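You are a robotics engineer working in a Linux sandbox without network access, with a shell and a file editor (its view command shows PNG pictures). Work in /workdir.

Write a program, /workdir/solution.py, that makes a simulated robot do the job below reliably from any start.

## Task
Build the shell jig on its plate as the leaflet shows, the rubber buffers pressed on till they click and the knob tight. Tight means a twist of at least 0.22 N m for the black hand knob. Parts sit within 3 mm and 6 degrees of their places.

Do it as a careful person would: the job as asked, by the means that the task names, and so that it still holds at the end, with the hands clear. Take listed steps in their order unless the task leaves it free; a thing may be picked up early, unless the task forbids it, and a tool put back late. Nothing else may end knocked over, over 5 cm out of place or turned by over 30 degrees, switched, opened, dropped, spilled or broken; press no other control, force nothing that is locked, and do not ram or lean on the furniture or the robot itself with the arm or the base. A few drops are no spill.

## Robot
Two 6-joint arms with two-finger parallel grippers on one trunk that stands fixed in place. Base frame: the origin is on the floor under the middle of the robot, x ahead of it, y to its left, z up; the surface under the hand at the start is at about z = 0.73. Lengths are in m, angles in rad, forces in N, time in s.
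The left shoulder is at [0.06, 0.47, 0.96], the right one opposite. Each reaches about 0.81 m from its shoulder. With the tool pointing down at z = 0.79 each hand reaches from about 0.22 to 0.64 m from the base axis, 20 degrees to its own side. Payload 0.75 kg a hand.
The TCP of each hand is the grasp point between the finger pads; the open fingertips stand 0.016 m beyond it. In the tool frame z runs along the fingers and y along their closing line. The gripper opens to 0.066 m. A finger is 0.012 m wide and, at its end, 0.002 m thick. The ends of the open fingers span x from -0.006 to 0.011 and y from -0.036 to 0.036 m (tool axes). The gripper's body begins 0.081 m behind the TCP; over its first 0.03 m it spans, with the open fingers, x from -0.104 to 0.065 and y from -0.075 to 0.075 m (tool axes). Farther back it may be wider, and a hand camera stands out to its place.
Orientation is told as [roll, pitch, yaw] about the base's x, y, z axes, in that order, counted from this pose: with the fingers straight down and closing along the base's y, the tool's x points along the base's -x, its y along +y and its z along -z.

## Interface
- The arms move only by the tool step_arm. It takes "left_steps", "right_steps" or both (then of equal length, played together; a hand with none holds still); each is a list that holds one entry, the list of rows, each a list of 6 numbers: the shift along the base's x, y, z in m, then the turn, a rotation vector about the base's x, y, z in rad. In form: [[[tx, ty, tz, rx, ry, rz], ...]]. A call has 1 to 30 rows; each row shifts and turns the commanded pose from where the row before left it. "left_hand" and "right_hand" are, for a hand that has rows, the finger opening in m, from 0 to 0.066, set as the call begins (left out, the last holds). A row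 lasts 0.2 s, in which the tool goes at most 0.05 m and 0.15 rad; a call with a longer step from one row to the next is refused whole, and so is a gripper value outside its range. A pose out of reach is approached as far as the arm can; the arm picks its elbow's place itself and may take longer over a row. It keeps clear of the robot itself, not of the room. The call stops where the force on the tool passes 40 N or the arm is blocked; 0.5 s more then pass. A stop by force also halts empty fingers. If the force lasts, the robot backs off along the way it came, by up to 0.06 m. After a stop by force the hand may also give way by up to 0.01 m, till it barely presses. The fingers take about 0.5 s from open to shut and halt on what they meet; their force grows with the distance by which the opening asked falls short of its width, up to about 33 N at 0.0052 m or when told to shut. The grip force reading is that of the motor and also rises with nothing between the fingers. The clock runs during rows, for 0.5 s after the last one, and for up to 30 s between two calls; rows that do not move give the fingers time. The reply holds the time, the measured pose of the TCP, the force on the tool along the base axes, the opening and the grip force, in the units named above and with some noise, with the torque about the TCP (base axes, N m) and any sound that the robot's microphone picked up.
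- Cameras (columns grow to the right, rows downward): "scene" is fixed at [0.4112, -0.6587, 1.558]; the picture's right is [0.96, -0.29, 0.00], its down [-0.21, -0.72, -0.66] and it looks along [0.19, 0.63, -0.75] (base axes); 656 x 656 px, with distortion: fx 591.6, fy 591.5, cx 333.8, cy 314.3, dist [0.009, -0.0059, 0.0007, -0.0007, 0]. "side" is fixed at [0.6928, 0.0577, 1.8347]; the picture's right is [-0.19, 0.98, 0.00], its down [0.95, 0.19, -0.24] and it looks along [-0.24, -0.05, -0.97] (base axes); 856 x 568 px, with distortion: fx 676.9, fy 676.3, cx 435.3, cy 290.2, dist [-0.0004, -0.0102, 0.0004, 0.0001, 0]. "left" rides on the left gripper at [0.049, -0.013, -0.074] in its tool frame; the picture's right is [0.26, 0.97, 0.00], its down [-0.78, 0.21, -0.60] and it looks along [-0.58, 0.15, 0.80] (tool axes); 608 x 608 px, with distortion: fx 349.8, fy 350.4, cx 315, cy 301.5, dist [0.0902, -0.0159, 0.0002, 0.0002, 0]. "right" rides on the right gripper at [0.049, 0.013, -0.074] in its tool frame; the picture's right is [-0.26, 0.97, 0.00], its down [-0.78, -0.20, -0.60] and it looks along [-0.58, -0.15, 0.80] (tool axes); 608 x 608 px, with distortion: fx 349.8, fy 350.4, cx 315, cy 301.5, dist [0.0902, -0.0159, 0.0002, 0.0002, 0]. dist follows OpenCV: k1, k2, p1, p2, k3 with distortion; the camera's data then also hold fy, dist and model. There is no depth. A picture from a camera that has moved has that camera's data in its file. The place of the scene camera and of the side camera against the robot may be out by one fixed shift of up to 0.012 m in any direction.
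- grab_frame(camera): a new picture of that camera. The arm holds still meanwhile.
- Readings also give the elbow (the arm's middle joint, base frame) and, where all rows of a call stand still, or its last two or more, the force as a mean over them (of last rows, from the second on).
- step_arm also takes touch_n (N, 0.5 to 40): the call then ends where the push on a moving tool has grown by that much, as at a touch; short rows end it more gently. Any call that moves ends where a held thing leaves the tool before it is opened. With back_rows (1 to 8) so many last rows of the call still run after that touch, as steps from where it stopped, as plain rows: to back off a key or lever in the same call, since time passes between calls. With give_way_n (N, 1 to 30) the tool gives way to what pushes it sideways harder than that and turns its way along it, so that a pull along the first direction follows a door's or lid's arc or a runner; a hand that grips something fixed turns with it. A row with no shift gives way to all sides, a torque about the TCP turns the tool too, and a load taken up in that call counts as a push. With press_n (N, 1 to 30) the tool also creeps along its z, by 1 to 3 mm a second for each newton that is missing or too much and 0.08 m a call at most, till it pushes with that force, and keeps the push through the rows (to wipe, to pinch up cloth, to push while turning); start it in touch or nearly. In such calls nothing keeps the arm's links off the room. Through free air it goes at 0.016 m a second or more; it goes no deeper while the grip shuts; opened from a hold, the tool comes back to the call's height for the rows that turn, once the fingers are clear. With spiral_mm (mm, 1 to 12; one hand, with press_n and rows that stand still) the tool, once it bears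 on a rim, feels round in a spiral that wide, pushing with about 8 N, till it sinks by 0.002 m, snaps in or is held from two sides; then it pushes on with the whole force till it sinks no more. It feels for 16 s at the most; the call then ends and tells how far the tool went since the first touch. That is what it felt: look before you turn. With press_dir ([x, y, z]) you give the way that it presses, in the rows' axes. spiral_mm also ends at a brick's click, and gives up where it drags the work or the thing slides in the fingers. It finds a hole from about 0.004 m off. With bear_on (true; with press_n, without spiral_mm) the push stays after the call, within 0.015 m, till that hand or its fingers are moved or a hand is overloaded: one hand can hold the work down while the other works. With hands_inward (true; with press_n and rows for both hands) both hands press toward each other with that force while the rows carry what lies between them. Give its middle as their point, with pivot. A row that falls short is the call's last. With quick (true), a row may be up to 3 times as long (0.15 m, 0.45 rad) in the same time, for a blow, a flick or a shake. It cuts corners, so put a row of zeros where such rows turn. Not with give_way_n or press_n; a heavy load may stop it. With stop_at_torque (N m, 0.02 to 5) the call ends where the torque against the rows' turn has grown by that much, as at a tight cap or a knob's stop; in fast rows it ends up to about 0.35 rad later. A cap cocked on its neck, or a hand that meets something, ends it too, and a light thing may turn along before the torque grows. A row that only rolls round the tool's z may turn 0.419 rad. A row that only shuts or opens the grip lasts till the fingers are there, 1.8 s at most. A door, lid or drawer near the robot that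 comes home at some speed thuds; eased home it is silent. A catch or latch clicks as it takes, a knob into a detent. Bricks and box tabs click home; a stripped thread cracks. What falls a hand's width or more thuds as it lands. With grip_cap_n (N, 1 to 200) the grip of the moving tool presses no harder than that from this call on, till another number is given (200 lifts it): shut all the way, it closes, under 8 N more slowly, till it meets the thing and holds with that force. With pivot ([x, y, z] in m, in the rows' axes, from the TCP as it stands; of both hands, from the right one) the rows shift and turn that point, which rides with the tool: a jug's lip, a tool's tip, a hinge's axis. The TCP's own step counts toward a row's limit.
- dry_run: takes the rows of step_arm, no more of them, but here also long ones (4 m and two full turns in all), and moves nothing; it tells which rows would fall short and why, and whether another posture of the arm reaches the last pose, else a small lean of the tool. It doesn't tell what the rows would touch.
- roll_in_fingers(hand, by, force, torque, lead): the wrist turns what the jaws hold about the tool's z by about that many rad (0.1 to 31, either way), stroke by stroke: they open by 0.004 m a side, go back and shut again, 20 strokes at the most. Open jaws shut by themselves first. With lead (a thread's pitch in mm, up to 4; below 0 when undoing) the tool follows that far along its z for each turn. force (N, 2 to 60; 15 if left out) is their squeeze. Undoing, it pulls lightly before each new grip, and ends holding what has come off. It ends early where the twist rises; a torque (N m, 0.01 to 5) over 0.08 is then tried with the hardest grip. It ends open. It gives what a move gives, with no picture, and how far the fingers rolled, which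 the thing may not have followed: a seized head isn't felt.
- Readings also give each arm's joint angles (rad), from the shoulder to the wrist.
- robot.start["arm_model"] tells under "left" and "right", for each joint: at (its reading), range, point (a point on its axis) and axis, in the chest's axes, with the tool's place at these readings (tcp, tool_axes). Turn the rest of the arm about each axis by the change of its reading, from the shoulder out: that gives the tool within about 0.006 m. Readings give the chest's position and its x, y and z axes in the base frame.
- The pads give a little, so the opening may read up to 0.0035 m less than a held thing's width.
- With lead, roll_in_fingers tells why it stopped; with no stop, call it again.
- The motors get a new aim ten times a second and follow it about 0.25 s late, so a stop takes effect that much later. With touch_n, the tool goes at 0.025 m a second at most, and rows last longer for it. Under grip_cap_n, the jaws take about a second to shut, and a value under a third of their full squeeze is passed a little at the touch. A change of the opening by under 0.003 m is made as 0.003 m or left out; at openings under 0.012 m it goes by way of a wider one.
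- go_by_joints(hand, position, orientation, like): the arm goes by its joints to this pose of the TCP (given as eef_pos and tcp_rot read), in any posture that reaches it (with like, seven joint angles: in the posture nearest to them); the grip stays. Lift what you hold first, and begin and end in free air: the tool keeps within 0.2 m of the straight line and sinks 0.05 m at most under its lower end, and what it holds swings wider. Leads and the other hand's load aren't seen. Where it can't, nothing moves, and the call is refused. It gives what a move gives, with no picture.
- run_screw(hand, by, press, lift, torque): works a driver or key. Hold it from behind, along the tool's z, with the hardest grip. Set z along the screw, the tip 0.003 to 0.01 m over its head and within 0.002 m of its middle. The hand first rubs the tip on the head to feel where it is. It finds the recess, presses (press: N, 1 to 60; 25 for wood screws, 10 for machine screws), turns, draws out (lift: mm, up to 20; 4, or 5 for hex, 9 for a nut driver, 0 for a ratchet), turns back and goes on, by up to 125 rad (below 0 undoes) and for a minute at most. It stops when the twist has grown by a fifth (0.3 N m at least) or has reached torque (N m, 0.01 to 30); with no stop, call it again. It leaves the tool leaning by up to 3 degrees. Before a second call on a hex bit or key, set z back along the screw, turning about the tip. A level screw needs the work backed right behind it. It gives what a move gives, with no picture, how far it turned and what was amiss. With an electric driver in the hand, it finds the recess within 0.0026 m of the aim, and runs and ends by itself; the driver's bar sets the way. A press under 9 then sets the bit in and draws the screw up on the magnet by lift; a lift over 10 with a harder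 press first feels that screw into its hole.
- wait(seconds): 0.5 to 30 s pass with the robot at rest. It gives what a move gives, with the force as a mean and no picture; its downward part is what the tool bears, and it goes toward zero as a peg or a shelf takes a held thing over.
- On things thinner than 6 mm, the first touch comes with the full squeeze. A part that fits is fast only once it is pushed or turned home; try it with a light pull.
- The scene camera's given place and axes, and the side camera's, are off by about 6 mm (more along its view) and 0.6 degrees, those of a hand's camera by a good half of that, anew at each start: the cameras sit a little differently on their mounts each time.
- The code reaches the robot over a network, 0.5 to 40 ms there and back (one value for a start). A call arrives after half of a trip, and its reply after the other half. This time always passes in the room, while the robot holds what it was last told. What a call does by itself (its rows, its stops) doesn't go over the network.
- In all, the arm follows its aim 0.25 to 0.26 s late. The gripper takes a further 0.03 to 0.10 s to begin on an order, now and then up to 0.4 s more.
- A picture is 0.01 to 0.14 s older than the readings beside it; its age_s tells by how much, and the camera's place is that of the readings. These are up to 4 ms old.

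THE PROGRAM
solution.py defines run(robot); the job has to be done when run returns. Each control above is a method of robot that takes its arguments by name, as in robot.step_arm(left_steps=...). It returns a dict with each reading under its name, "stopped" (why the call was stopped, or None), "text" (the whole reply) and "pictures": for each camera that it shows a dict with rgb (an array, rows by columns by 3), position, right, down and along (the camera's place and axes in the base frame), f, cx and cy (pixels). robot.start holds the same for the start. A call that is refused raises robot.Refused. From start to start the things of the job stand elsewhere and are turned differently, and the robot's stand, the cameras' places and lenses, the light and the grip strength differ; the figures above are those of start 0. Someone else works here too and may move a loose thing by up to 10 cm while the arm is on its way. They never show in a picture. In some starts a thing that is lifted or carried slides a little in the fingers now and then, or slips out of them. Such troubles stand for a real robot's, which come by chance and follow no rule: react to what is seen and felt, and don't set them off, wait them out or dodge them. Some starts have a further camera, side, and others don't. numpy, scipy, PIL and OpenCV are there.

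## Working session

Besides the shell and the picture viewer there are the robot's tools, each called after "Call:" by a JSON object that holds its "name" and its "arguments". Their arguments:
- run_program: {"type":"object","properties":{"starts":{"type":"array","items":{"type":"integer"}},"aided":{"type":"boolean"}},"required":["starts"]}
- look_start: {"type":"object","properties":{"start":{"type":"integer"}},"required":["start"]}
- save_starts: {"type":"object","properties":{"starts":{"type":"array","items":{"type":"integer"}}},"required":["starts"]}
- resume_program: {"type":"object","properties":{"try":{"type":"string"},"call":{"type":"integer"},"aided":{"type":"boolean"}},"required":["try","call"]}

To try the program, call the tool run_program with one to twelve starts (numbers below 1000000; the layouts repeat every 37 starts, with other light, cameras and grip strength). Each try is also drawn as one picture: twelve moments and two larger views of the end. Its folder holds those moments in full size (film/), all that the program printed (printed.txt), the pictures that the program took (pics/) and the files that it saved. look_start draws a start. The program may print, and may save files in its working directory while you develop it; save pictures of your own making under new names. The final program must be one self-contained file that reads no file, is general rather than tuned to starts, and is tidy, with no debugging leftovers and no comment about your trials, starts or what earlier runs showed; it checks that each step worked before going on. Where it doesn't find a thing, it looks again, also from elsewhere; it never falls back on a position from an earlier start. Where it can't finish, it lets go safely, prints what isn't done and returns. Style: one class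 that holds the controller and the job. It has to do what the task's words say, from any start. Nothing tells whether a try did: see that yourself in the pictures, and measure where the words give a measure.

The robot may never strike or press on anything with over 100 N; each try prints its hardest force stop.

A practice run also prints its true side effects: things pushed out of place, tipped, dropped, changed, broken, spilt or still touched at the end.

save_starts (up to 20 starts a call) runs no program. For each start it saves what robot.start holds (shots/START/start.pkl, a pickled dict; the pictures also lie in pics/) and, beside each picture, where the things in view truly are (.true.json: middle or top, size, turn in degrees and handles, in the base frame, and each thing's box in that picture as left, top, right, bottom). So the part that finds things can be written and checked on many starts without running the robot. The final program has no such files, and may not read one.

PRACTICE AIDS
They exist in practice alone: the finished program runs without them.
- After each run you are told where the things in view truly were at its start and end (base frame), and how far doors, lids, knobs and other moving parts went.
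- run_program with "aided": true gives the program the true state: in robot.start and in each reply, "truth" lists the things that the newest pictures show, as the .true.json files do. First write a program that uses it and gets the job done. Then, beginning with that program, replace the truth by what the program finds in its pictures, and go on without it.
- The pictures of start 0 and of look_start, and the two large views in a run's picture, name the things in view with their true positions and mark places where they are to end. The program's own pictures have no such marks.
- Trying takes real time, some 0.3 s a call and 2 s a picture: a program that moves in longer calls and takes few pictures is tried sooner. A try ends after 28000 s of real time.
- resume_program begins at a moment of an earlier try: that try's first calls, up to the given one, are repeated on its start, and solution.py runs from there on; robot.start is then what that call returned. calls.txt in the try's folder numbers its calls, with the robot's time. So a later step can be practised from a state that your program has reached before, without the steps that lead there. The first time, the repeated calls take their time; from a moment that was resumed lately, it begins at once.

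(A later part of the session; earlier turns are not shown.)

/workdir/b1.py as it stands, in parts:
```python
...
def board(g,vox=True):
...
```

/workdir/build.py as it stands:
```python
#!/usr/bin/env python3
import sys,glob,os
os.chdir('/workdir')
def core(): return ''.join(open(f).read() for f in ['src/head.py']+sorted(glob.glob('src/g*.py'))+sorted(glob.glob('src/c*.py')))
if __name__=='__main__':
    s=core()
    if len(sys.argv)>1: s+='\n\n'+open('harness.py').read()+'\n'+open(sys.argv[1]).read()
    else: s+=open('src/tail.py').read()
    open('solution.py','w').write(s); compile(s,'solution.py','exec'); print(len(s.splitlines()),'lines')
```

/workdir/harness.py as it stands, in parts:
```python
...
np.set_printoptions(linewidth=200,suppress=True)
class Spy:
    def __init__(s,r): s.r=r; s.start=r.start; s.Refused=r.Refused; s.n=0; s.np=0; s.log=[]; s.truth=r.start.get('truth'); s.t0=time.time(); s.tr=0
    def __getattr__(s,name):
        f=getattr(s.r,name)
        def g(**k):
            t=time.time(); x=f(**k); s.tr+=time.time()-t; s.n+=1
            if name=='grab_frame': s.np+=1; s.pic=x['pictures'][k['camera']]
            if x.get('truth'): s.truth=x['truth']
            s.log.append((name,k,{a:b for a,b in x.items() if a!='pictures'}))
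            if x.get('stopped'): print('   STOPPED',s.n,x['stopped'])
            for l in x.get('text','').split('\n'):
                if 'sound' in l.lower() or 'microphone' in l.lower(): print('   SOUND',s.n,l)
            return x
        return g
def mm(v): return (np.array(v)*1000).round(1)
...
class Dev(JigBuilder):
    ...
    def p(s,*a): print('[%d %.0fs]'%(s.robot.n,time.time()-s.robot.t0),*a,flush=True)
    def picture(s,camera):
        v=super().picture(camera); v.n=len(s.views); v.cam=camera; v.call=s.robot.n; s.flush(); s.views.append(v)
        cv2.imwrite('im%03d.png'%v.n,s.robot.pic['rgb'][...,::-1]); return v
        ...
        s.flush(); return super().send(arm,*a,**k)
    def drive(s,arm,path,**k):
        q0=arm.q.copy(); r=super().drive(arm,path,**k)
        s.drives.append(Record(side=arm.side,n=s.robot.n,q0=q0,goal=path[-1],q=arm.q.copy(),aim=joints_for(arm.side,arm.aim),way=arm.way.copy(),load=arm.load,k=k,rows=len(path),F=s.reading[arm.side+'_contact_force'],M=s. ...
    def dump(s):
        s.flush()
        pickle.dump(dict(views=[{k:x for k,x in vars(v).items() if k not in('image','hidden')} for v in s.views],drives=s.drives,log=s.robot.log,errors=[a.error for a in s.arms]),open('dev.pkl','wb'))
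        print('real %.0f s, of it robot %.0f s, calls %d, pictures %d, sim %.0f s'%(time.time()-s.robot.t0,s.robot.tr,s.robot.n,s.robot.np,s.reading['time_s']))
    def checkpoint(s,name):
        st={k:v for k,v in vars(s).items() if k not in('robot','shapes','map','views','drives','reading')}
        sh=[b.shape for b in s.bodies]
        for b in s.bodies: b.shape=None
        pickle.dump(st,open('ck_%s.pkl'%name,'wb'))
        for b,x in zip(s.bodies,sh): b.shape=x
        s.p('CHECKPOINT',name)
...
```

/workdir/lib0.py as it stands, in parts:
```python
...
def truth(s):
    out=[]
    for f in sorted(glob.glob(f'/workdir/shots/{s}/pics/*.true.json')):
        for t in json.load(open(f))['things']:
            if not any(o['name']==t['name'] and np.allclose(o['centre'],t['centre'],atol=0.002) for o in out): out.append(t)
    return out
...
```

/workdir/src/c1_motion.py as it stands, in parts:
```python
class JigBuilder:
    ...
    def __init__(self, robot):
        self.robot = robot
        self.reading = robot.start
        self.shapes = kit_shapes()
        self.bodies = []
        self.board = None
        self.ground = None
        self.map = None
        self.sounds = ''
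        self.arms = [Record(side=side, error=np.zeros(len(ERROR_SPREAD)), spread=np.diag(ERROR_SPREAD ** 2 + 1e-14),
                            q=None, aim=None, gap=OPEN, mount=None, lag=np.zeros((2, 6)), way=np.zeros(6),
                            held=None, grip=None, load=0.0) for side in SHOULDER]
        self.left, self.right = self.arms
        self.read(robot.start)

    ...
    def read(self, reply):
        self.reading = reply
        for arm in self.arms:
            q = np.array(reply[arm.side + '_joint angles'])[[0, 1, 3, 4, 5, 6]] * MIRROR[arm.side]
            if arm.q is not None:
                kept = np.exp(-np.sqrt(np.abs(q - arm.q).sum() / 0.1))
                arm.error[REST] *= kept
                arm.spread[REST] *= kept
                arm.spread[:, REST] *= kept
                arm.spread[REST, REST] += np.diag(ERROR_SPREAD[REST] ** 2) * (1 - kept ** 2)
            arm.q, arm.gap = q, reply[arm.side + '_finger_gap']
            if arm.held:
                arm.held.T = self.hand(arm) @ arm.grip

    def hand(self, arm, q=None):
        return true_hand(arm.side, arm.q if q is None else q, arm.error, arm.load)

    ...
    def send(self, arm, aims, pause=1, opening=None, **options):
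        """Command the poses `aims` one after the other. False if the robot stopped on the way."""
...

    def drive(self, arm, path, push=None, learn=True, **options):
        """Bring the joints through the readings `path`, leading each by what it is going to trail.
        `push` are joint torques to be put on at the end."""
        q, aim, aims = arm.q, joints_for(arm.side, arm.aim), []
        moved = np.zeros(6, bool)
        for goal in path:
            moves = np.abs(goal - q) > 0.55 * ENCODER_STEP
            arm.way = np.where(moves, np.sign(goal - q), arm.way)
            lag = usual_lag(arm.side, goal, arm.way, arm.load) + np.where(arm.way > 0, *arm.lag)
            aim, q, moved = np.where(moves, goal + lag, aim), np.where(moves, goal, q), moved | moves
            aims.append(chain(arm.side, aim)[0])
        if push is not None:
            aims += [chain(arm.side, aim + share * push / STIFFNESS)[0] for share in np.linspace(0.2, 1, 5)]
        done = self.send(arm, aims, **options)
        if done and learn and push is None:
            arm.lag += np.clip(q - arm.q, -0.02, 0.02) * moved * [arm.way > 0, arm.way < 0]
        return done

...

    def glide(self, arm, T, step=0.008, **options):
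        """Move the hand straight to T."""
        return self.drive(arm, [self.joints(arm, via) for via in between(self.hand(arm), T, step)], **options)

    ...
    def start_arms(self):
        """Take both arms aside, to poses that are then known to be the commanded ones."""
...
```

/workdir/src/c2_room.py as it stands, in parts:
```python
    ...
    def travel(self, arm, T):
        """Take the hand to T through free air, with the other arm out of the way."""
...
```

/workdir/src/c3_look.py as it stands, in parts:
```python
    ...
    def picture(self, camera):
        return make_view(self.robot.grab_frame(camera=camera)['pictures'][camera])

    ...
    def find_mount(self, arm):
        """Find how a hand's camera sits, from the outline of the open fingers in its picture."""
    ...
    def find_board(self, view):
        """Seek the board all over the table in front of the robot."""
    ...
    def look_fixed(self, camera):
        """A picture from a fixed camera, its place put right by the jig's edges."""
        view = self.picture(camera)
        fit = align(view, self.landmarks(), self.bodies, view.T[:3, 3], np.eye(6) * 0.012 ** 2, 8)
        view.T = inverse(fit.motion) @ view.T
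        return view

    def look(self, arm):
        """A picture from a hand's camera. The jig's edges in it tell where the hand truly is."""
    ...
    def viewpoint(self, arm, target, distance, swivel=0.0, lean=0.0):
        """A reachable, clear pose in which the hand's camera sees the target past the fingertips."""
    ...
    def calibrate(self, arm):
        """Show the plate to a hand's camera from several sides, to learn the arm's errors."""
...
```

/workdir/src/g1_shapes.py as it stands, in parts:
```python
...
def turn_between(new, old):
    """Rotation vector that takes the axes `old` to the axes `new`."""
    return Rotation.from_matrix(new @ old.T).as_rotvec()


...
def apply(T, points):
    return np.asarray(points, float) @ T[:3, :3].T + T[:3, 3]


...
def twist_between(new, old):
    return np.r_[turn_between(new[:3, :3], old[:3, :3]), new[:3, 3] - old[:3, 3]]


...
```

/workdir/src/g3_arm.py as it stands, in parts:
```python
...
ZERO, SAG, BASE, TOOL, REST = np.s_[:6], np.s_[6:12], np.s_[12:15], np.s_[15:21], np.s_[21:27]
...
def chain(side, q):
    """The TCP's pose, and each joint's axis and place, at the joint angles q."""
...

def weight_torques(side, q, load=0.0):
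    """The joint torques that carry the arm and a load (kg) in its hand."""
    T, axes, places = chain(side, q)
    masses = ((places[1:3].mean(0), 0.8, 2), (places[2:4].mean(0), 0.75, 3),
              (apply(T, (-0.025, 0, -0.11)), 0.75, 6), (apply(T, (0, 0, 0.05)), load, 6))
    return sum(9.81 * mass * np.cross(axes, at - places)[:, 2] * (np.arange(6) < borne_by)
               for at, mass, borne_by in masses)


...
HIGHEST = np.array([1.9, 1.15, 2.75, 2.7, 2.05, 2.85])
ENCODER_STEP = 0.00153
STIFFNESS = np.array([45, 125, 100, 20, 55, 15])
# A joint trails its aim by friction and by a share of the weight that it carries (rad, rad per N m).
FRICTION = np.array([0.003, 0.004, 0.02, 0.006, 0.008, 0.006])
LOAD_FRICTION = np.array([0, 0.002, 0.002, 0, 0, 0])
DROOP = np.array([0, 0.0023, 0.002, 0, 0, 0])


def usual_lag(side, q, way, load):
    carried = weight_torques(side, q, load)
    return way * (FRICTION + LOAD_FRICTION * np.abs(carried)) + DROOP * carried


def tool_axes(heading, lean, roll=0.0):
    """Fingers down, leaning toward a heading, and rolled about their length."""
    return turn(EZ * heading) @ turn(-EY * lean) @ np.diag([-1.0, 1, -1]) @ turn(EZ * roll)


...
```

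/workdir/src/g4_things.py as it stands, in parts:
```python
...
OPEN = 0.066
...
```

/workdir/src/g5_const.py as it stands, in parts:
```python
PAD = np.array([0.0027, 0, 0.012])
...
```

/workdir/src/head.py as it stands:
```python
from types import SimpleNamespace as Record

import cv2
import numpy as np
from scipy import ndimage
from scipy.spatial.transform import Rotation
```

```bash
cd /workdir
python3 - <<'E'
s=open('src/g3_arm.py').read()
a=s.index('ENCODER_STEP');b=s.index('def tool_axes')
s=s[:a]+'''STIFFNESS = np.array([45, 125, 100, 20, 55, 15])
# A joint sags under the weight that it carries, and trails its aim by its friction (rad, rad per N m).
DROOP = np.array([0, 0.0029, 0.0023, 0.011, 0.005, 0.02])
FRICTION = np.array([0.0028, 0.0045, 0.007, 0.003, 0.003, 0.003])
LOAD_FRICTION = np.array([0, 0.0015, 0, 0, 0, 0])
SCATTER = np.array([0.0012, 0.0025, 0.004, 0.003, 0.003, 0.003])


def usual_lag(side, q, way, load):
    own, carried = weight_torques(side, q), weight_torques(side, q, load)
    return way * (FRICTION + LOAD_FRICTION * np.abs(carried)) + DROOP * own + (carried - own) / STIFFNESS


'''+s[b:]
open('src/g3_arm.py','w').write(s)
s=open('src/c1_motion.py').read()
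s=s.replace('''q=None, aim=None, gap=OPEN, mount=None, lag=np.zeros((2, 6)), way=np.zeros(6),
                            held=None, grip=None, load=0.0)''','''q=None, aim=None, gap=OPEN, mount=None, held=None, grip=None, load=0.0)
                    ''').replace("load=0.0)\n                     for","load=0.0)\n                     for")
s=s.replace('''            if arm.q is not None:
''','''            T, axes, places = chain(arm.side, q)
            q += np.linalg.pinv(np.cross(axes, T[:3, 3] - places).T) @ (reply[arm.side + '_eef_pos'] - T[:3, 3])
            if arm.q is not None:
''')
a=s.index('    def drive');b=s.index('    def glide')
s=s[:a]+'''    def drive(self, arm, path, lead=0.0, **options):
        """Bring the joints through the readings `path`. Each is led by what it is going to trail, and by `lead`;
        one that has nowhere to go is left slack."""
        q, way, aims = arm.q, np.zeros(6), []
        for goal in path:
            moves = np.abs(goal - q) > 0.0005
            way, q = np.where(moves, np.sign(goal - q), way), np.where(moves, goal, q)
            aims.append(chain(arm.side, q + usual_lag(arm.side, q, way, arm.load) + lead)[0])
        return self.send(arm, aims, **options)

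    def settle(self, arm, T, points=(PAD,), within=0.0005, height_within=0.0015, tries=10):
        """Creep till the given points of the hand are where they are at pose T. Every joint that moves adds
        some scatter, so as few of them move as will do."""
        scale = np.array([1, 1, within / height_within])
        short = np.zeros(6)
        for attempt in range(tries + 1):
            here = self.hand(arm)
            off = (apply(T, points) - apply(here, points)) * scale
            turned = turn_between(T[:3, :3], here[:3, :3]) * within / 0.02
            if max(np.linalg.norm(off, axis=1).max(), np.linalg.norm(turned)) < within:
                return True
            if attempt == tries:
                return False
            _, axes, places = chain(arm.side, arm.q + arm.error[ZERO])
            shifts = [(np.cross(axes, p - arm.error[BASE] - places) * scale).T for p in apply(here, points)]
            step = fewest_steps(np.vstack(shifts + [axes.T * within / 0.02]), np.r_[off.ravel(), turned])
            goal = arm.q + step
            lead = np.where(short * step > 0, short, 0)
            if not self.drive(arm, [goal], lead):
                return False
            short = np.clip(lead + 0.7 * (goal - arm.q) * (step != 0), -0.01, 0.01)

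'''+s[b:]
open('src/c1_motion.py','w').write(s)
s=open('src/g3_arm.py').read()
s=s.replace('''def tool_axes''','''def fewest_steps(effect, wanted):
    """The joint steps that come nearest to what is wanted, with the scatter of each moving joint counted in."""
    scatter = (SCATTER * np.linalg.norm(effect, axis=0)) ** 2
    choices = []
    for moving in np.array(list(np.ndindex((2,) * 6))[1:]):
        part = effect * moving
        step = np.linalg.solve(part.T @ part + np.eye(6) * 0.006 ** 2, part.T @ wanted)
        choices.append((((part @ step - wanted) ** 2).sum() + 0.25 * scatter @ moving, step))
    return min(choices, key=lambda choice: choice[0])[1]


def tool_axes''')
open('src/g3_arm.py','w').write(s)
s=open('harness.py').read()
s=s.replace("def drive(s,arm,path,**k):","def drive(s,arm,path,lead=0.0,**k):").replace("super().drive(arm,path,**k)","super().drive(arm,path,lead,**k)").replace("way=arm.way.copy(),","lead=lead,")
s=s.replace("    def dump(s):","""    def settle(s,arm,T,*a,**k):
        n=s.robot.n; d0=twist_between(s.hand(arm),T); r=super().settle(arm,T,*a,**k); s.p('  settle',r,s.robot.n-n,'from',mm(d0),'to',mm(twist_between(s.hand(arm),T))); return r
    def true_things(s):
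        th=s.robot.things; lo=[t for t in s.robot.start0 if t['name']=='tall cross rib'][0]['centre']; O=np.array([lo[0]+0.01,lo[1]-0.259,0.742])
        return [Record(kind=KINDS[t['name']],c=apply(s.board.T,np.array(t['centre'])-O),raw=t) for t in th if t['name'] in KINDS]
    def dump(s):""")
s=s.replace("class Spy:","KINDS={'long rib':'long rib','low cross rib':'low rib','tall cross rib':'tall rib','stop post':'post','heel pin':'pin','brass sleeve':'sleeve','clamp strap':'strap','rubber buffer':'buffer','black hand knob':'knob'}\nclass Spy:")
s=s.replace("s.t0=time.time(); s.tr=0","s.t0=time.time(); s.tr=0; s.things=s.start0=s.truth")
s=s.replace("if x.get('truth'): s.truth=x['truth']","if x.get('truth'): s.truth=x['truth']\n            if name=='grab_frame' and k['camera']=='scene' and x.get('truth'): s.things=x['truth']")
s=s.replace("v.call=s.robot.n;","v.call=s.robot.n; v.truth=s.robot.truth;")
open('harness.py','w').write(s)
E
sed -n 1,35p src/c1_motion.py; python3 -c "
from lib0 import *
for t in truth(9): print(t)
" | cut -c1-400 | tail -12
```

```text
class JigBuilder:
    """Drives the two arms and builds the shell jig."""

    def __init__(self, robot):
        self.robot = robot
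        self.reading = robot.start
        self.shapes = kit_shapes()
        self.bodies = []
        self.board = None
        self.ground = None
        self.map = None
        self.sounds = ''
        self.arms = [Record(side=side, error=np.zeros(len(ERROR_SPREAD)), spread=np.diag(ERROR_SPREAD ** 2 + 1e-14),
                            q=None, aim=None, gap=OPEN, mount=None, held=None, grip=None, load=0.0)
                     for side in SHOULDER]
        self.left, self.right = self.arms
        self.read(robot.start)

    # ------------------------------------------------------------ moving
    def read(self, reply):
        self.reading = reply
        for arm in self.arms:
            q = np.array(reply[arm.side + '_joint angles'])[[0, 1, 3, 4, 5, 6]] * MIRROR[arm.side]
            T, axes, places = chain(arm.side, q)
            q += np.linalg.pinv(np.cross(axes, T[:3, 3] - places).T) @ (reply[arm.side + '_eef_pos'] - T[:3, 3])
            if arm.q is not None:
                kept = np.exp(-np.sqrt(np.abs(q - arm.q).sum() / 0.1))
                arm.error[REST] *= kept
                arm.spread[REST] *= kept
                arm.spread[:, REST] *= kept
                arm.spread[REST, REST] += np.diag(ERROR_SPREAD[REST] ** 2) * (1 - kept ** 2)
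            arm.q, arm.gap = q, reply[arm.side + '_finger_gap']
            if arm.held:
                arm.held.T = self.hand(arm) @ arm.grip

{'name': 'low cross rib', 'centre': [0.51, 0.246, 0.8], 'size': [0.17, 0.012, 0.117], 'yaw': 0.0, 'tilt': 0, 'foot_top_z': [0.742, 0.859], 'box': [363, 241, 410, 367]}
{'name': 'stop post', 'centre': [0.643, -0.413, 0.74], 'size': [0.02, 0.02, 0.04], 'yaw': 0.0, 'tilt': 90, 'foot_top_z': [0.726, 0.754]}
{'name': 'heel pin', 'centre': [0.363, -0.349, 0.761], 'size': [0.014, 0.014, 0.038], 'yaw': -97.0, 'tilt': 0, 'foot_top_z': [0.742, 0.78]}
{'name': 'brass sleeve', 'centre': [0.383, -0.19, 0.751], 'size': [0.018, 0.018, 0.018], 'yaw': 105.0, 'tilt': 0, 'foot_top_z': [0.742, 0.76], 'box': [-4, 139, 17, 164]}
{'name': 'clamp strap', 'centre': [0.357, -0.08, 0.748], 'size': [0.073, 0.026, 0.012], 'yaw': -103.0, 'tilt': 0, 'foot_top_z': [0.742, 0.754], 'box': [74, 114, 162, 172]}
{'name': 'rubber buffer', 'centre': [0.565, -0.225, 0.75], 'size': [0.02, 0.02, 0.017], 'yaw': -90.0, 'tilt': 0, 'foot_top_z': [0.742, 0.759]}
{'name': 'rubber buffer', 'centre': [0.312, -0.265, 0.738], 'size': [0.02, 0.02, 0.017], 'yaw': -72.0, 'tilt': 180, 'foot_top_z': [0.73, 0.747]}
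{'name': 'rubber buffer', 'centre': [0.482, -0.214, 0.75], 'size': [0.02, 0.02, 0.017], 'yaw': 32.0, 'tilt': 0, 'foot_top_z': [0.742, 0.759]}
{'name': 'rubber buffer', 'centre': [0.314, -0.01, 0.738], 'size': [0.02, 0.02, 0.017], 'yaw': -82.0, 'tilt': 180, 'foot_top_z': [0.73, 0.747], 'box': [179, 96, 204, 123]}
{'name': 'rubber buffer', 'centre': [0.548, -0.291, 0.75], 'size': [0.02, 0.02, 0.017], 'yaw': 59.0, 'tilt': 0, 'foot_top_z': [0.742, 0.759]}
{'name': 'rubber buffer', 'centre': [0.563, -0.339, 0.75], 'size': [0.02, 0.02, 0.017], 'yaw': -151.0, 'tilt': 0, 'foot_top_z': [0.742, 0.759]}
{'name': 'black hand knob', 'centre': [0.438, -0.28, 0.754], 'size': [0.038, 0.036, 0.024], 'yaw': -54.0, 'tilt': 0, 'foot_top_z': [0.742, 0.766]}
```

```bash
cd /workdir && cat > e3.py <<'E'
def main(b):
    for a in b.arms: b.p('mount',b.find_mount(a))
    b.start_arms()
    b.p('board',b.find_board(b.picture('scene')),b.board.T[:3,3])
    if 'side' in b.robot.start['pictures']: b.look_fixed('side')
    for a in b.arms: b.calibrate(a); b.p(mm(a.error))
    b.checkpoint('cal')
    th=[t for t in b.true_things() if 'rib' not in t.kind]; print(len(th),'things')
    pickle.dump(th,open('things.pkl','wb'))
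    a=b.right
    for c in ((-0.1,-0.33,0),(0.07,-0.3,0),(-0.14,-0.1,0)):
        T=b.viewpoint(a,apply(b.board.T,c),0.26)
        if T is not None: b.travel(a,T); b.look(a)
    for t in sorted(th,key=lambda t:t.c[1]):
        for a in b.arms[::-1]:
            T=b.viewpoint(a,t.c,0.16)
            if T is not None: break
        else: print('no view',t.kind,t.c); continue
        b.travel(a,T); b.settle(a,T); b.look(a); b.views[-1].target=t
E
./build.py e3.py
```

```text
976 lines
```

Call:
{"name": "run_program", "arguments": {"starts": [47,48,49,51,52,53,55,59,65,67,72,73], "aided": true}}

```text
start 47: the program ran to its end; ended at 116 s after 69 calls; force stops 0; side effects: none; picture: runs/013_start47/film.png
truly, at the start (base frame, m): long rib middle [0.41, 0.468, 0.812], turned 0.0 degrees; long rib middle [0.41, 0.425, 0.812], turned 0.0 degrees; low cross rib middle [0.41, 0.382, 0.8], turned 0.0 degrees; tall cross rib middle [0.41, 0.339, 0.809], turned 0.0 degrees; low cross rib middle [0.41, 0.296, 0.8], turned 0.0 degrees; stop post middle [0.369, -0.368, 0.74], turned -160.0 degrees; heel pin middle [0.497, -0.29, 0.761], turned -166.0 degrees; brass sleeve middle [0.295, 0.007, 0.751], turned 88.0 degrees; clamp strap middle [0.258, -0.121, 0.748], turned 61.0 degrees; rubber buffer middle [0.416, -0.338, 0.738], turned 140.0 degrees; rubber buffer middle [0.307, -0.348, 0.74], turned 177.0 degrees; rubber buffer middle [0.37, -0.254, 0.75], turned 115.0 degrees; rubber buffer middle [0.283, -0.269, 0.75], turned -4.0 degrees; rubber buffer middle [0.269, -0.218, 0.75], turned 105.0 degrees; rubber buffer middle [0.327, -0.163, 0.75], turned 49.0 degrees; black hand knob middle [0.319, -0.221, 0.754], turned 87.0 degrees
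truly, at the end (base frame, m): long rib middle [0.41, 0.468, 0.812], turned 0.0 degrees; long rib middle [0.41, 0.425, 0.812], turned 0.0 degrees; low cross rib middle [0.41, 0.382, 0.8], turned 0.0 degrees; tall cross rib middle [0.41, 0.339, 0.809], turned 0.0 degrees; low cross rib middle [0.41, 0.296, 0.8], turned 0.0 degrees; stop post middle [0.369, -0.368, 0.74], turned -160.0 degrees; heel pin middle [0.497, -0.29, 0.761], turned -166.0 degrees; brass sleeve middle [0.295, 0.007, 0.751], turned 88.0 degrees; clamp strap middle [0.258, -0.121, 0.748], turned 61.0 degrees; rubber buffer middle [0.416, -0.338, 0.738], turned 140.0 degrees; rubber buffer middle [0.307, -0.348, 0.74], turned 177.0 degrees; rubber buffer middle [0.37, -0.254, 0.75], turned 115.0 degrees; rubber buffer middle [0.283, -0.269, 0.75], turned -4.0 degrees; rubber buffer middle [0.269, -0.218, 0.75], turned 105.0 degrees; rubber buffer middle [0.327, -0.163, 0.75], turned 49.0 degrees; black hand knob middle [0.319, -0.221, 0.754], turned 87.0 degrees
]
[13 92s] look right im 5 score 0.73 corr [37.1 49.6 -0.3 -6.1  7.6  3.4]
[15 99s] look right im 6 score 0.79 corr [-1.1 -1.6  2.4 -0.4  0.1 -0.3]
[17 106s] look right im 7 score 0.73 corr [ 3.3 -0.7  0.4  0.6 -0.5  0.7]
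[17 106s] [-12.9   9.9   1.6  59.6 -14.4 -11.4   0.   -0.6   0.2   0.2   1.9   0.2  -2.1   3.2   6.2  -2.   -1.1  -0.3   0.8   0.2  -0.   -0.   -0.3   0.1   0.1  -0.1   0. ]
[17 106s] CHECKPOINT cal
11 things
[20 117s] look right im 8 score 0.70 corr [ 2.6 -1.5  5.2  1.   0.7 -2.4]
[22 121s] look right im 9 score 0.72 corr [-0.5  1.1 -0.5 -1.7 -1.1 -0.3]
[24 127s] look right im 10 score 0.68 corr [ 0.2 -1.1 -1.5 -0.8 -0.5  0.5]
[27 134s]   settle True 2 from [-2.2  2.8  3.1 -0.6 -0.4  1. ] to [-1.4  0.7  2.1 -0.2  0.   0.6]
[28 136s] look right im 11 score 0.70 corr [-0.2  1.   0.1 -0.8 -0.1 -0.3]
[32 141s]   settle True 3 from [ 0.8 -0.3 -4.6 -0.3 -0.6  0.9] to [ 3.7 -3.3  4.5 -0.3  0.   0.5]
[33 143s] look right im 12 score 0.73 corr [ 1.9 -0.7 -0.1  1.7  0.3 -0.6]
[36 147s]   settle True 2 from [ 0.6 -6.4 -1.2  1.1  1.1  1.5] to [-3.6  3.6 -0.1 -0.4  0.2  0.2]
[37 149s] look right im 13 score 0.76 corr [-0.1  0.3  0.5 -0.9 -0.2 -0.3]
[44 158s]   settle True 6 from [ 1.8 -0.8  3.5 -0.4  2.   1.5] to [ 0.5 -7.4  1.3  0.1 -0.  -1. ]
[45 160s] look right im 14 score 0.72 corr [ 0.   0.3 -0.1 -1.  -0.1 -0.3]
[48 165s]   settle True 2 from [ 0.8  1.5 -5.9  0.3  1.3  0.7] to [-1.1  3.8  8.5  0.3 -0.4  0.2]
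[49 167s] look right im 15 score 0.71 corr [ 0.5 -0.6  2.2  0.4 -0.6 -0.3]
[54 173s]   settle True 4 from [-2.5 -0.1 -4.   0.1  0.8  0.3] to [-1.1  4.   2.3 -0.2  0.4 -0.2]
[55 174s] look right im 16 score 0.78 corr [ 0.4  1.  -0.  -0.9 -1.1  0.2]
[60 180s]   settle True 4 from [-2.8  0.5 -1.  -0.8  0.7  1. ] to [-2.6  0.6 -0.8 -0.2  0.1  0.6]
[61 182s] look right im 17 score 0.70 corr [-0.2  0.  -0.4 -1.2 -0.5  0.6]
[63 184s]   settle True 1 from [ 3.8  2.1  2.5 -0.2 -1.3  0.3] to [ 8.8 -1.3  3.5  0.1 -0.1  0.5]
[64 186s] look right im 18 score 0.64 corr [-0.6 -1.1  0.6  1.  -1.   0. ]
[65 188s]   settle True 0 from [-2.7  0.1 -0.9  0.   0.5  0.1] to [-2.7  0.1 -0.9  0.   0.5  0.1]
[66 189s] look right im 19 score 0.67 corr [ 0.5 -1.4 -1.3 -0.6 -0.   0.1]
no view strap [ 0.25467495 -0.11265102  0.748     ]
[68 194s]   settle True 1 from [ 3.6  0.5  7.7 -1.   2.4 -0.7] to [-6.2  5.2  2.1 -0.2 -0.1 -0.2]
[69 195s] look right im 20 score 0.72 corr [-0.3 -0.4 -0.2 -0.5 -0.4 -0. ]
real 195 s, of it robot 139 s, calls 69, pictures 21, sim 116 s

start 48: the program ran to its end; ended at 159 s after 98 calls; force stops 0; side effects: none; picture: runs/013_start48/film.png
truly, at the start (base frame, m): long rib middle [0.51, 0.418, 0.812], turned 0.0 degrees; long rib middle [0.51, 0.375, 0.812], turned 0.0 degrees; low cross rib middle [0.51, 0.332, 0.8], turned 0.0 degrees; tall cross rib middle [0.51, 0.289, 0.809], turned 0.0 degrees; low cross rib middle [0.51, 0.246, 0.8], turned 0.0 degrees; stop post middle [0.55, -0.302, 0.762], turned 39.0 degrees; heel pin middle [0.675, -0.318, 0.74], turned -91.0 degrees; brass sleeve middle [0.371, -0.02, 0.751], turned 98.0 degrees; clamp strap middle [0.379, -0.362, 0.748], turned -99.0 degrees; rubber buffer middle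 [0.496, -0.209, 0.75], turned -23.0 degrees; rubber buffer middle [0.424, -0.391, 0.74], turned 12.0 degrees; rubber buffer middle [0.599, -0.364, 0.75], turned 70.0 degrees; rubber buffer middle [0.383, 0.084, 0.75], turned -122.0 degrees; rubber buffer middle [0.65, -0.114, 0.75], turned -178.0 degrees; rubber buffer middle [0.352, -0.092, 0.75], turned 92.0 degrees; black hand knob middle [0.346, -0.154, 0.754], turned 7.0 degrees
truly, at the end (base frame, m): long rib middle [0.51, 0.418, 0.812], turned 0.0 degrees; long rib middle [0.51, 0.375, 0.812], turned 0.0 degrees; low cross rib middle [0.51, 0.332, 0.8], turned 0.0 degrees; tall cross rib middle [0.51, 0.289, 0.809], turned 0.0 degrees; low cross rib middle [0.51, 0.246, 0.8], turned 0.0 degrees; stop post middle [0.55, -0.302, 0.762], turned 39.0 degrees; heel pin middle [0.675, -0.318, 0.74], turned -91.0 degrees; brass sleeve middle [0.371, -0.02, 0.751], turned 98.0 degrees; clamp strap middle [0.379, -0.362, 0.748], turned -99.0 degrees; rubber buffer middle [0.496, -0.209, 0.75], turned -23.0 degrees; rubber buffer middle [0.424, -0.391, 0.74], turned 12.0 degrees; rubber buffer middle [0.599, -0.364, 0.75], turned 70.0 degrees; rubber buffer middle [0.383, 0.084, 0.75], turned -122.0 degrees; rubber buffer middle [0.65, -0.114, 0.75], turned -178.0 degrees; rubber buffer middle [0.352, -0.092, 0.75], turned 92.0 degrees; black hand knob middle [0.346, -0.154, 0.754], turned 7.0 degrees
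1 -0.5  3.2 -1.2  0.7 -0.1]
[18 95s] look right im 7 score 0.72 corr [ 2.8 -2.6  1.3 -0.4 -1.1 -1.3]
[18 95s] [-13.3   2.8  -2.3  60.3 -10.9  20.2   0.    0.1  -0.1  -0.4   1.2   0.5  -7.8 -13.3   4.6  -2.5   1.1   0.5   0.7   0.2  -0.    0.1  -0.4  -0.4   0.   -0.1   0.4]
[18 95s] CHECKPOINT cal
11 things
[20 104s] look right im 8 score 0.63 corr [-1.9  5.   3.8  2.   0.8 -2.2]
[22 110s] look right im 9 score 0.71 corr [-0.5  0.6  0.8 -2.1 -1.6 -1. ]
[24 116s] look right im 10 score 0.67 corr [ 1.8 -2.6 -1.  -1.3 -1.5  1.1]
[27 122s]   settle True 2 from [ 3.4  1.9 -3.4  1.4 -1.  -1.6] to [ 0.2  4.  -0.1  0.2 -0.4 -0.5]
[28 123s] look right im 11 score 0.70 corr [-0.3  0.2  1.5 -1.2  0.8 -0.3]
[29 128s]   settle True 0 from [ 1.4 -2.   4.  -0.3 -0.4 -0.7] to [ 1.4 -2.   4.  -0.3 -0.4 -0.7]
[30 130s] look right im 12 score 0.75 corr [-0.5  0.6  0.3 -2.1 -0.2 -0.9]
[39 142s]   settle True 8 from [-0.  -3.3 -1.7  0.6 -0.   0.2] to [-6.2 -0.9 -8.8 -0.2 -0.1  0.1]
[40 143s] look right im 13 score 0.68 corr [ 0.5 -0.3  1.2  1.5  0.5 -0. ]
[43 151s]   settle True 2 from [-0.3 -1.4  7.3 -1.5  1.3 -1. ] to [-6.1 -5.7 -2.7 -0.2  0.2 -0.6]
[44 152s] look right im 14 score 0.69 corr [-0.7  0.6 -0.2 -0.1  0.6 -1.5]
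[50 160s]   settle True 5 from [ 0.9 -0.2  7.1 -0.7  2.3  1.1] to [-1.2 -0.1  2.5  0.1  0.3 -0.5]
[51 161s] look right im 15 score 0.77 corr [-0.3  0.2  0.5 -0.9 -0.  -0.2]
[59 170s]   settle True 7 from [ 2.5  1.5  7.  -1.1  2.2  0.3] to [ 1.4 -0.9  0.8 -0.1  0.3 -0.1]
[60 171s] look right im 16 score 0.73 corr [-0.3 -0.4  0.6 -1.1 -0.5  0.1]
[65 178s]   settle True 4 from [-3.4 -4.9 10.4  0.   0.8  0.1] to [-8.  -4.3 -0.1  0.3  0.1  0.4]
[66 179s] look right im 17 score 0.60 corr [ 2.9 -2.5  0.9 -0.2 -0.6  0.2]
[73 189s]   settle True 6 from [ 0.7  6.2 -3.7  0.3  0.5 -0.8] to [-3.4  5.2 -1.5  0.4  0.3 -0.5]
[74 190s] look right im 18 score 0.77 corr [ 0.3  0.1 -0.9  0.2 -0.2  0.2]
[78 197s]   settle True 3 from [-0.7  5.   4.1 -1.6 -0.1 -1.5] to [ 5.6 -3.3 -0.2 -0.   0.3  0.9]
[79 199s] look right im 19 score 0.63 corr [ 0.5 -0.7 -0.8 -0.9 -0.7  0.9]
[85 205s]   settle True 5 from [ 0.1 -2.3  6.6 -0.5  2.2 -0.9] to [-8.1  1.   0.4 -0.2  0.1 -0.2]
[86 206s] look right im 20 score 0.68 corr [ 0.2 -0.2 -0.1 -0.2 -0.   0.7]
[97 215s]   settle False 10 from [ 1.3  0.6  2.7 -0.2  0.5 -1. ] to [ 8.  -4.7 -0.7  0.4  1.2  3.1]
[98 216s] look right im 21 score 0.72 corr [-0.6 -0.9 -1.6  0.4  0.7  1.1]
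real 216 s, of it robot 170 s, calls 98, pictures 22, sim 159 s

start 49: the program ran to its end; ended at 130 s after 74 calls; force stops 0; side effects: none; picture: runs/013_start49/film.png
truly, at the start (base frame, m): long rib middle [0.51, 0.418, 0.812], turned 0.0 degrees; long rib middle [0.51, 0.375, 0.812], turned 0.0 degrees; low cross rib middle [0.51, 0.332, 0.8], turned 0.0 degrees; tall cross rib middle [0.51, 0.289, 0.809], turned 0.0 degrees; low cross rib middle [0.51, 0.246, 0.8], turned 0.0 degrees; stop post middle [0.528, -0.244, 0.762], turned 38.0 degrees; heel pin middle [0.593, -0.382, 0.749], turned -113.0 degrees; brass sleeve middle [0.393, -0.322, 0.751], turned -23.0 degrees; clamp strap middle [0.444, -0.386, 0.745], turned -130.0 degrees; rubber buffer middle [0.565, -0.225, 0.75], turned -90.0 degrees; rubber buffer middle [0.389, -0.274, 0.75], turned -169.0 degrees; rubber buffer middle [0.371, -0.373, 0.75], turned 12.0 degrees; rubber buffer middle [0.374, -0.132, 0.75], turned 102.0 degrees; rubber buffer middle [0.432, -0.267, 0.75], turned 25.0 degrees; rubber buffer middle [0.569, -0.309, 0.75], turned 49.0 degrees; black hand knob middle [0.531, -0.388, 0.743], turned 2.0 degrees
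truly, at the end (base frame, m): long rib middle [0.51, 0.418, 0.812], turned 0.0 degrees; long rib middle [0.51, 0.375, 0.812], turned 0.0 degrees; low cross rib middle [0.51, 0.332, 0.8], turned 0.0 degrees; tall cross rib middle [0.51, 0.289, 0.809], turned 0.0 degrees; low cross rib middle [0.51, 0.246, 0.8], turned 0.0 degrees; stop post middle [0.528, -0.244, 0.762], turned 38.0 degrees; heel pin middle [0.593, -0.382, 0.749], turned -113.0 degrees; brass sleeve middle [0.393, -0.322, 0.751], turned -23.0 degrees; clamp strap middle [0.444, -0.386, 0.745], turned -130.0 degrees; rubber buffer middle [0.565, -0.225, 0.75], turned -90.0 degrees; rubber buffer middle [0.389, -0.274, 0.75], turned -169.0 degrees; rubber buffer middle [0.371, -0.373, 0.75], turned 12.0 degrees; rubber buffer middle [0.374, -0.132, 0.75], turned 102.0 degrees; rubber buffer middle [0.432, -0.267, 0.75], turned 25.0 degrees; rubber buffer middle [0.569, -0.309, 0.75], turned 49.0 degrees; black hand knob middle [0.531, -0.388, 0.743], turned 2.0 degrees
6  3.1 -1.6 -0.   0.5  0.8]
[18 94s] look right im 7 score 0.70 corr [ 2.1  1.4 -0.   0.1 -0.8 -0.8]
[18 94s] [-21.7   4.1 -11.5  76.7  20.1  -1.8   0.    0.9  -0.6   1.7   0.2  -0.1  11.4  -2.6   6.2   0.2   1.2  -0.    0.3  -0.   -0.   -0.2  -0.3   0.1   0.   -0.1   0.2]
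[18 94s] CHECKPOINT cal
11 things
[20 103s] look right im 8 score 0.65 corr [-2.4  7.   2.9  0.3  0.6 -4.6]
[22 110s] look right im 9 score 0.70 corr [-0.5  0.9  0.8 -2.1 -0.9 -1.3]
[24 115s] look right im 10 score 0.61 corr [ 1.6 -2.1  0.5 -1.5 -1.3  1.2]
[29 124s]   settle True 4 from [-1.3 -1.2 -0.1  0.4 -3.9 -2. ] to [ 0.8 -3.2  5.9  0.  -0.3 -0.2]
[30 126s] look right im 11 score 0.66 corr [-0.8  1.4  1.3 -2.4  0.5 -1.1]
[32 130s]   settle True 1 from [-1.3 -2.4 -4.   1.1 -0.2  1.7] to [-5.9  2.3  2.8 -0.   0.3 -0.1]
[33 132s] look right im 12 score 0.67 corr [-0.2  0.2  1.5 -0.5  0.3 -0.1]
[35 135s]   settle True 1 from [-1.   1.9  3.5  0.  -0.5  0.4] to [ 0.9  1.9 -4.2  0.1 -0.1  0.4]
[36 137s] look right im 13 score 0.70 corr [-0.4  0.6  0.3 -1.8  0.1 -0.9]
[38 141s]   settle True 1 from [-3.2 -1.1  1.2  1.3 -0.3  1.9] to [-5.1  4.4  2.4  0.3  0.1 -0.3]
[39 143s] look right im 14 score 0.60 corr [ 1.1 -0.9  0.6  2.2  0.9 -0.2]
[41 145s]   settle True 1 from [-4.1  4.1  4.6 -0.5 -0.1 -0.9] to [-1.8 -0.5  1.7  0.3 -0.   0.6]
[42 147s] look right im 15 score 0.65 corr [ 0.5  0.8  0.5  1.4 -0.3  0.2]
[44 152s]   settle True 1 from [-1.8  4.5  0.7 -2.  -1.6  0. ] to [ 1.9 -6.8  1.   0.3 -0.3 -0.1]
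[45 153s] look right im 16 score 0.77 corr [-0.5  1.   0.5 -0.9 -0.  -0.9]
[49 159s]   settle True 3 from [-4.1  0.7  3.5 -0.4 -0.4  2.3] to [-2.5 -2.2 -0.3 -0.3 -0.1 -0.8]
[50 160s] look right im 17 score 0.59 corr [ 0.5  0.7  0.4  1.1 -0.3  0.1]
[54 166s]   settle True 3 from [ 1.1  2.7  1.5 -0.8 -2.3  0.2] to [ 4.8 -6.7 -0.3  0.  -0.4  0.4]
[55 167s] look right im 18 score 0.68 corr [ 0.9 -0.6 -0.1 -1.3 -0.4  0.6]
[58 171s]   settle True 2 from [-2.9  0.   6.   0.8 -1.1 -0.6] to [ 0.5  6.7 -2.6  0.1 -0.5 -0.2]
[59 173s] look right im 19 score 0.68 corr [-1.   0.7  0.3 -1.  -0.5 -0.2]
[61 175s]   settle True 1 from [-4.1 -0.1  5.7  0.8 -0.9  0.4] to [-3.7  1.9  1.3  0.2 -0.3  0.1]
[62 177s] look right im 20 score 0.70 corr [ 0.5  0.6 -0.9 -0.2  0.3 -0.6]
[73 189s]   settle False 10 from [ 4.7 -3.9 -4.1  0.9  0.8  2.1] to [-6.2 -1.7 -1.3  0.4 -0.6  0.1]
[74 190s] look right im 21 score 0.58 corr [ 1.2 -3.  -0.2 -1.2 -0.8  0.3]
real 190 s, of it robot 144 s, calls 74, pictures 22, sim 130 s

start 51: the program ran to its end; ended at 155 s after 101 calls; force stops 0; side effects: none; picture: runs/013_start51/film.png
truly, at the start (base frame, m): long rib middle [0.51, 0.468, 0.812], turned 0.0 degrees; long rib middle [0.51, 0.425, 0.812], turned 0.0 degrees; low cross rib middle [0.51, 0.382, 0.8], turned 0.0 degrees; tall cross rib middle [0.51, 0.339, 0.809], turned 0.0 degrees; low cross rib middle [0.51, 0.296, 0.8], turned 0.0 degrees; stop post middle [0.61, -0.14, 0.757], turned -109.0 degrees; heel pin middle [0.369, -0.135, 0.761], turned -108.0 degrees; brass sleeve middle [0.445, -0.323, 0.751], turned 117.0 degrees; clamp strap middle [0.383, -0.275, 0.748], turned -103.0 degrees; rubber buffer middle [0.536, -0.179, 0.75], turned 57.0 degrees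; rubber buffer middle [0.437, -0.273, 0.75], turned -89.0 degrees; rubber buffer middle [0.584, -0.264, 0.75], turned -99.0 degrees; rubber buffer middle [0.387, 0.019, 0.75], turned 119.0 degrees; rubber buffer middle [0.374, -0.203, 0.75], turned 82.0 degrees; rubber buffer middle [0.431, -0.207, 0.75], turned -109.0 degrees; black hand knob middle [0.498, -0.295, 0.754], turned -145.0 degrees
truly, at the end (base frame, m): long rib middle [0.51, 0.468, 0.812], turned 0.0 degrees; long rib middle [0.51, 0.425, 0.812], turned 0.0 degrees; low cross rib middle [0.51, 0.382, 0.8], turned 0.0 degrees; tall cross rib middle [0.51, 0.339, 0.809], turned 0.0 degrees; low cross rib middle [0.51, 0.296, 0.8], turned 0.0 degrees; stop post middle [0.61, -0.14, 0.757], turned -109.0 degrees; heel pin middle [0.369, -0.135, 0.761], turned -108.0 degrees; brass sleeve middle [0.445, -0.323, 0.751], turned 117.0 degrees; clamp strap middle [0.383, -0.275, 0.748], turned -103.0 degrees; rubber buffer middle [0.536, -0.179, 0.75], turned 57.0 degrees; rubber buffer middle [0.437, -0.273, 0.75], turned -89.0 degrees; rubber buffer middle [0.584, -0.264, 0.75], turned -99.0 degrees; rubber buffer middle [0.387, 0.019, 0.75], turned 119.0 degrees; rubber buffer middle [0.403, -0.193, 0.75], turned 81.0 degrees; rubber buffer middle [0.431, -0.207, 0.75], turned -109.0 degrees; black hand knob middle [0.498, -0.295, 0.754], turned -145.0 degrees
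  0.3 -0.4]
[17 98s] look right im 7 score 0.73 corr [-0.3  0.3 -0.8  0.1 -1.5 -0.9]
[17 99s] [ 10.7   4.   -4.7 -23.8 -13.   59.6   0.    0.4  -0.3   2.3  -0.6   0.1 -12.6 -10.5   3.6  -3.8  -0.1   1.5   1.    0.   -0.1  -0.1  -0.1   0.3   0.2  -0.2   0.3]
[17 99s] CHECKPOINT cal
11 things
[19 107s] look right im 8 score 0.69 corr [-1.8  4.9  1.   3.1 -0.6 -1.6]
[21 113s] look right im 9 score 0.74 corr [ 0.   0.9 -0.1 -2.  -1.2 -0.2]
[23 120s] look right im 10 score 0.68 corr [ 0.2 -1.5 -0.6 -1.  -0.6 -0. ]
[34 134s]   settle False 10 from [-1.7  0.8  1.6  2.1 -0.5  3.7] to [-7.8 19.6  2.4 -0.8  0.   0.2]
[35 136s] look right im 11 score 0.74 corr [ 0.4 -0.6  0.7 -0.8  0.   0.3]
[45 147s]   settle True 9 from [-2.3  1.9  4.   0.5 -0.1  1. ] to [-7.4 12.4  1.7  0.5  0.   0.6]
[46 149s] look right im 12 score 0.78 corr [ 0.   0.1 -0.2 -1.  -0.3  0. ]
[48 153s]   settle True 1 from [-0.8  0.1 -0.2  0.2  2.1  2.2] to [-4.2  7.8  1.1  0.4 -0.2  0.2]
[49 155s] look right im 13 score 0.67 corr [ 1.5 -0.   2.4  1.5 -0.  -0.1]
[56 164s]   settle True 6 from [-2.6  1.8  0.6 -2.4  0.5 -0.2] to [  4.5 -11.2   5.9   0.2   0.2  -0.2]
[57 165s] look right im 14 score 0.73 corr [ 0.   0.1  0.5 -0.6 -0.2  0.1]
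[58 169s]   settle True 0 from [ 2.3 -1.5  5.4 -0.4 -0.   0.4] to [ 2.3 -1.5  5.4 -0.4 -0.   0.4]
[59 171s] look right im 15 score 0.82 corr [-0.5  0.2  0.7 -0.7 -0.   0. ]
[62 176s]   settle True 2 from [ 1.4 -3.6  1.6  1.8  1.6  1.2] to [-5.8  4.8  2.3  0.   0.2  0.5]
[63 178s] look right im 16 score 0.68 corr [ 0.9 -1.5 -0.3 -0.6 -0.2  0.3]
[74 191s]   settle True 10 from [ 3.5  2.   6.2 -0.2  2.5  0.9] to [-4.7  8.9  1.5  0.2  0.2 -0.3]
[75 193s] look right im 17 score 0.60 corr [-0.5 -2.7  0.7 -1.  -0.3 -0.2]
[82 203s]   settle True 6 from [ 2.9  2.4  4.2  0.3 -1.5  0.4] to [ 7.1 -6.3  5.9 -0.5 -0.2 -0.6]
[83 205s] look right im 18 score 0.69 corr [ 0.2  0.2 -0.  -0.1  0.  -0.2]
[88 212s]   settle True 4 from [-3.7  3.1  0.9 -0.2 -2.6  1.2] to [ 8.  -5.6 -0.9 -0.  -0.3 -1.3]
[89 213s] look right im 19 score 0.76 corr [-0.5  0.1 -0.2 -0.  -0.4 -0.3]
[90 218s]   settle True 0 from [-2.  -4.   7.3 -0.2 -0.1  1.1] to [-2.  -4.   7.3 -0.2 -0.1  1.1]
[91 220s] look right im 20 score 0.64 corr [ 0.6 -2.  -1.5 -0.4 -0.   0. ]
[100 231s]   settle True 8 from [-1.8  1.4  4.8 -0.3  1.   0.3] to [-10.3   2.1  -4.6  -0.   -0.3  -0.3]
[101 232s] look right im 21 score 0.67 corr [-1.   0.6 -0.5  0.5  0.  -0.5]
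real 232 s, of it robot 182 s, calls 101, pictures 22, sim 155 s

start 52: the program ran to its end; ended at 145 s after 91 calls; force stops 0; side effects: none; picture: runs/013_start52/film.png
truly, at the start (base frame, m): long rib middle [0.51, 0.418, 0.812], turned 0.0 degrees; long rib middle [0.51, 0.375, 0.812], turned 0.0 degrees; low cross rib middle [0.51, 0.332, 0.8], turned 0.0 degrees; tall cross rib middle [0.51, 0.289, 0.809], turned 0.0 degrees; low cross rib middle [0.51, 0.246, 0.8], turned 0.0 degrees; stop post middle [0.514, -0.355, 0.762], turned 110.0 degrees; heel pin middle [0.551, -0.348, 0.761], turned -146.0 degrees; brass sleeve middle [0.323, -0.358, 0.738], turned -88.0 degrees; clamp strap middle [0.408, -0.273, 0.748], turned -94.0 degrees; rubber buffer middle [0.59, -0.257, 0.75], turned -26.0 degrees; rubber buffer middle [0.613, -0.389, 0.738], turned -115.0 degrees; rubber buffer middle [0.407, -0.203, 0.75], turned 31.0 degrees; rubber buffer middle [0.356, -0.114, 0.75], turned 74.0 degrees; rubber buffer middle [0.472, -0.244, 0.75], turned 6.0 degrees; rubber buffer middle [0.415, -0.395, 0.74], turned -13.0 degrees; black hand knob middle [0.373, -0.034, 0.754], turned 111.0 degrees
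truly, at the end (base frame, m): long rib middle [0.51, 0.418, 0.812], turned 0.0 degrees; long rib middle [0.51, 0.375, 0.812], turned 0.0 degrees; low cross rib middle [0.51, 0.332, 0.8], turned 0.0 degrees; tall cross rib middle [0.51, 0.289, 0.809], turned 0.0 degrees; low cross rib middle [0.51, 0.246, 0.8], turned 0.0 degrees; stop post middle [0.514, -0.355, 0.762], turned 110.0 degrees; heel pin middle [0.551, -0.348, 0.761], turned -146.0 degrees; brass sleeve middle [0.323, -0.358, 0.738], turned -88.0 degrees; clamp strap middle [0.408, -0.273, 0.748], turned -94.0 degrees; rubber buffer middle [0.59, -0.257, 0.75], turned -26.0 degrees; rubber buffer middle [0.613, -0.389, 0.738], turned -115.0 degrees; rubber buffer middle [0.407, -0.203, 0.75], turned 31.0 degrees; rubber buffer middle [0.356, -0.114, 0.75], turned 74.0 degrees; rubber buffer middle [0.472, -0.244, 0.75], turned 6.0 degrees; rubber buffer middle [0.415, -0.395, 0.74], turned -13.0 degrees; black hand knob middle [0.373, -0.034, 0.754], turned 111.0 degrees
0.5  1.1 -1.6 -0.2  0.1]
[18 100s] look right im 7 score 0.72 corr [-1.4  0.6 -1.1  0.3  0.1 -0.3]
[18 100s] [ 10.9   5.1   2.2 -85.9  -4.2 -12.8   0.    1.    0.1   2.    0.2   0.3   4.6   1.5   6.9   1.5   1.6  -0.3   0.3  -0.5  -0.1   0.    0.1   0.5  -0.1  -0.1   0.1]
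[18 100s] CHECKPOINT cal
11 things
[20 109s] look right im 8 score 0.68 corr [-3.3  6.9  2.5  6.9 -0.4 -2. ]
[22 115s] look right im 9 score 0.70 corr [-0.2 -0.   0.7 -1.4 -0.6  0.4]
[24 123s] look right im 10 score 0.65 corr [ 0.5 -1.2 -1.8 -1.3 -1.6 -0.6]
[28 130s]   settle True 3 from [-0.8  0.1  4.   0.6 -0.8  1.8] to [-2.3  3.  -0.6  0.2  0.2  0.8]
[29 132s] look right im 11 score 0.73 corr [-0.3 -1.4  0.7 -0.5 -0.1  0.6]
[30 137s]   settle True 0 from [-1.6  3.8  1.  -0.3  0.1 -0. ] to [-1.6  3.8  1.  -0.3  0.1 -0. ]
[31 138s] look right im 12 score 0.69 corr [-0.1 -0.4 -0.1 -0.3 -0.2 -0. ]
[35 147s]   settle True 3 from [ 2.5 -1.5 -2.7  0.3  1.5  0.8] to [ 0.1  3.6 -2.9 -0.2 -0.   1. ]
[36 149s] look right im 13 score 0.68 corr [-1.9 -0.6  0.5 -0.7 -0.2  0.6]
[46 161s]   settle True 9 from [-1.4  5.1 -0.9  0.5 -1.1  0.2] to [-3.6  5.8  1.7  0.4 -0.  -0.4]
[47 163s] look right im 14 score 0.75 corr [-0.5  0.2  0.9 -0.5 -0.5  0.5]
[53 170s]   settle True 5 from [-0.5  7.   0.1 -0.6  0.8 -1. ] to [-5.   6.7 -0.  -0.1 -0.2 -0.4]
[54 171s] look right im 15 score 0.75 corr [-0.4 -0.1  0.9 -0.5 -0.2  0.6]
[65 185s]   settle False 10 from [ 2.8  0.7 -4.3  0.   1.4  0.9] to [ 3.7 -1.6 -4.3  1.1  0.5  0.1]
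[66 187s] look right im 16 score 0.65 corr [-0.5  0.5  1.   1.9  0.  -0.6]
[70 195s]   settle True 3 from [-1.  -2.6  7.2 -1.2 -0.3  1.4] to [ 0.4 -5.8 -2.8 -0.5  0.1  0.5]
[71 197s] look right im 17 score 0.74 corr [-0.4 -0.7 -0.3  0.  -0.7  0.7]
[75 203s]   settle True 3 from [ 2.2  3.9 -1.8  0.   1.3  1.3] to [-2.5  0.3  1.9  0.3 -0.1  0.3]
[76 206s] look right im 18 score 0.67 corr [ 0.2 -1.7  0.4 -0.9 -0.5  0.4]
[80 210s]   settle True 3 from [ 4.   0.7 -0.5 -0.8  1.5  1.8] to [ 1.6  2.3  2.4 -0.2  0.2 -0.3]
[81 212s] look right im 19 score 0.62 corr [-0.3 -2.5  0.4 -1.1 -0.7 -0.4]
[87 218s]   settle True 5 from [-0.9  1.2  2.2 -0.2  1.   0.7] to [-3.1  3.1  2.1 -0.   0.4  0.8]
[88 220s] look right im 20 score 0.60 corr [-0.3 -0.5 -0.7 -0.2 -0.3 -1.1]
[90 223s]   settle True 1 from [-2.9  0.5  2.3 -0.8  0.1  1.4] to [-1.1 -0.3  2.1  0.4 -0.   0.6]
[91 224s] look right im 21 score 0.65 corr [-0.3  0.7 -1.3  0.8 -0.2 -1. ]
real 224 s, of it robot 176 s, calls 91, pictures 22, sim 145 s

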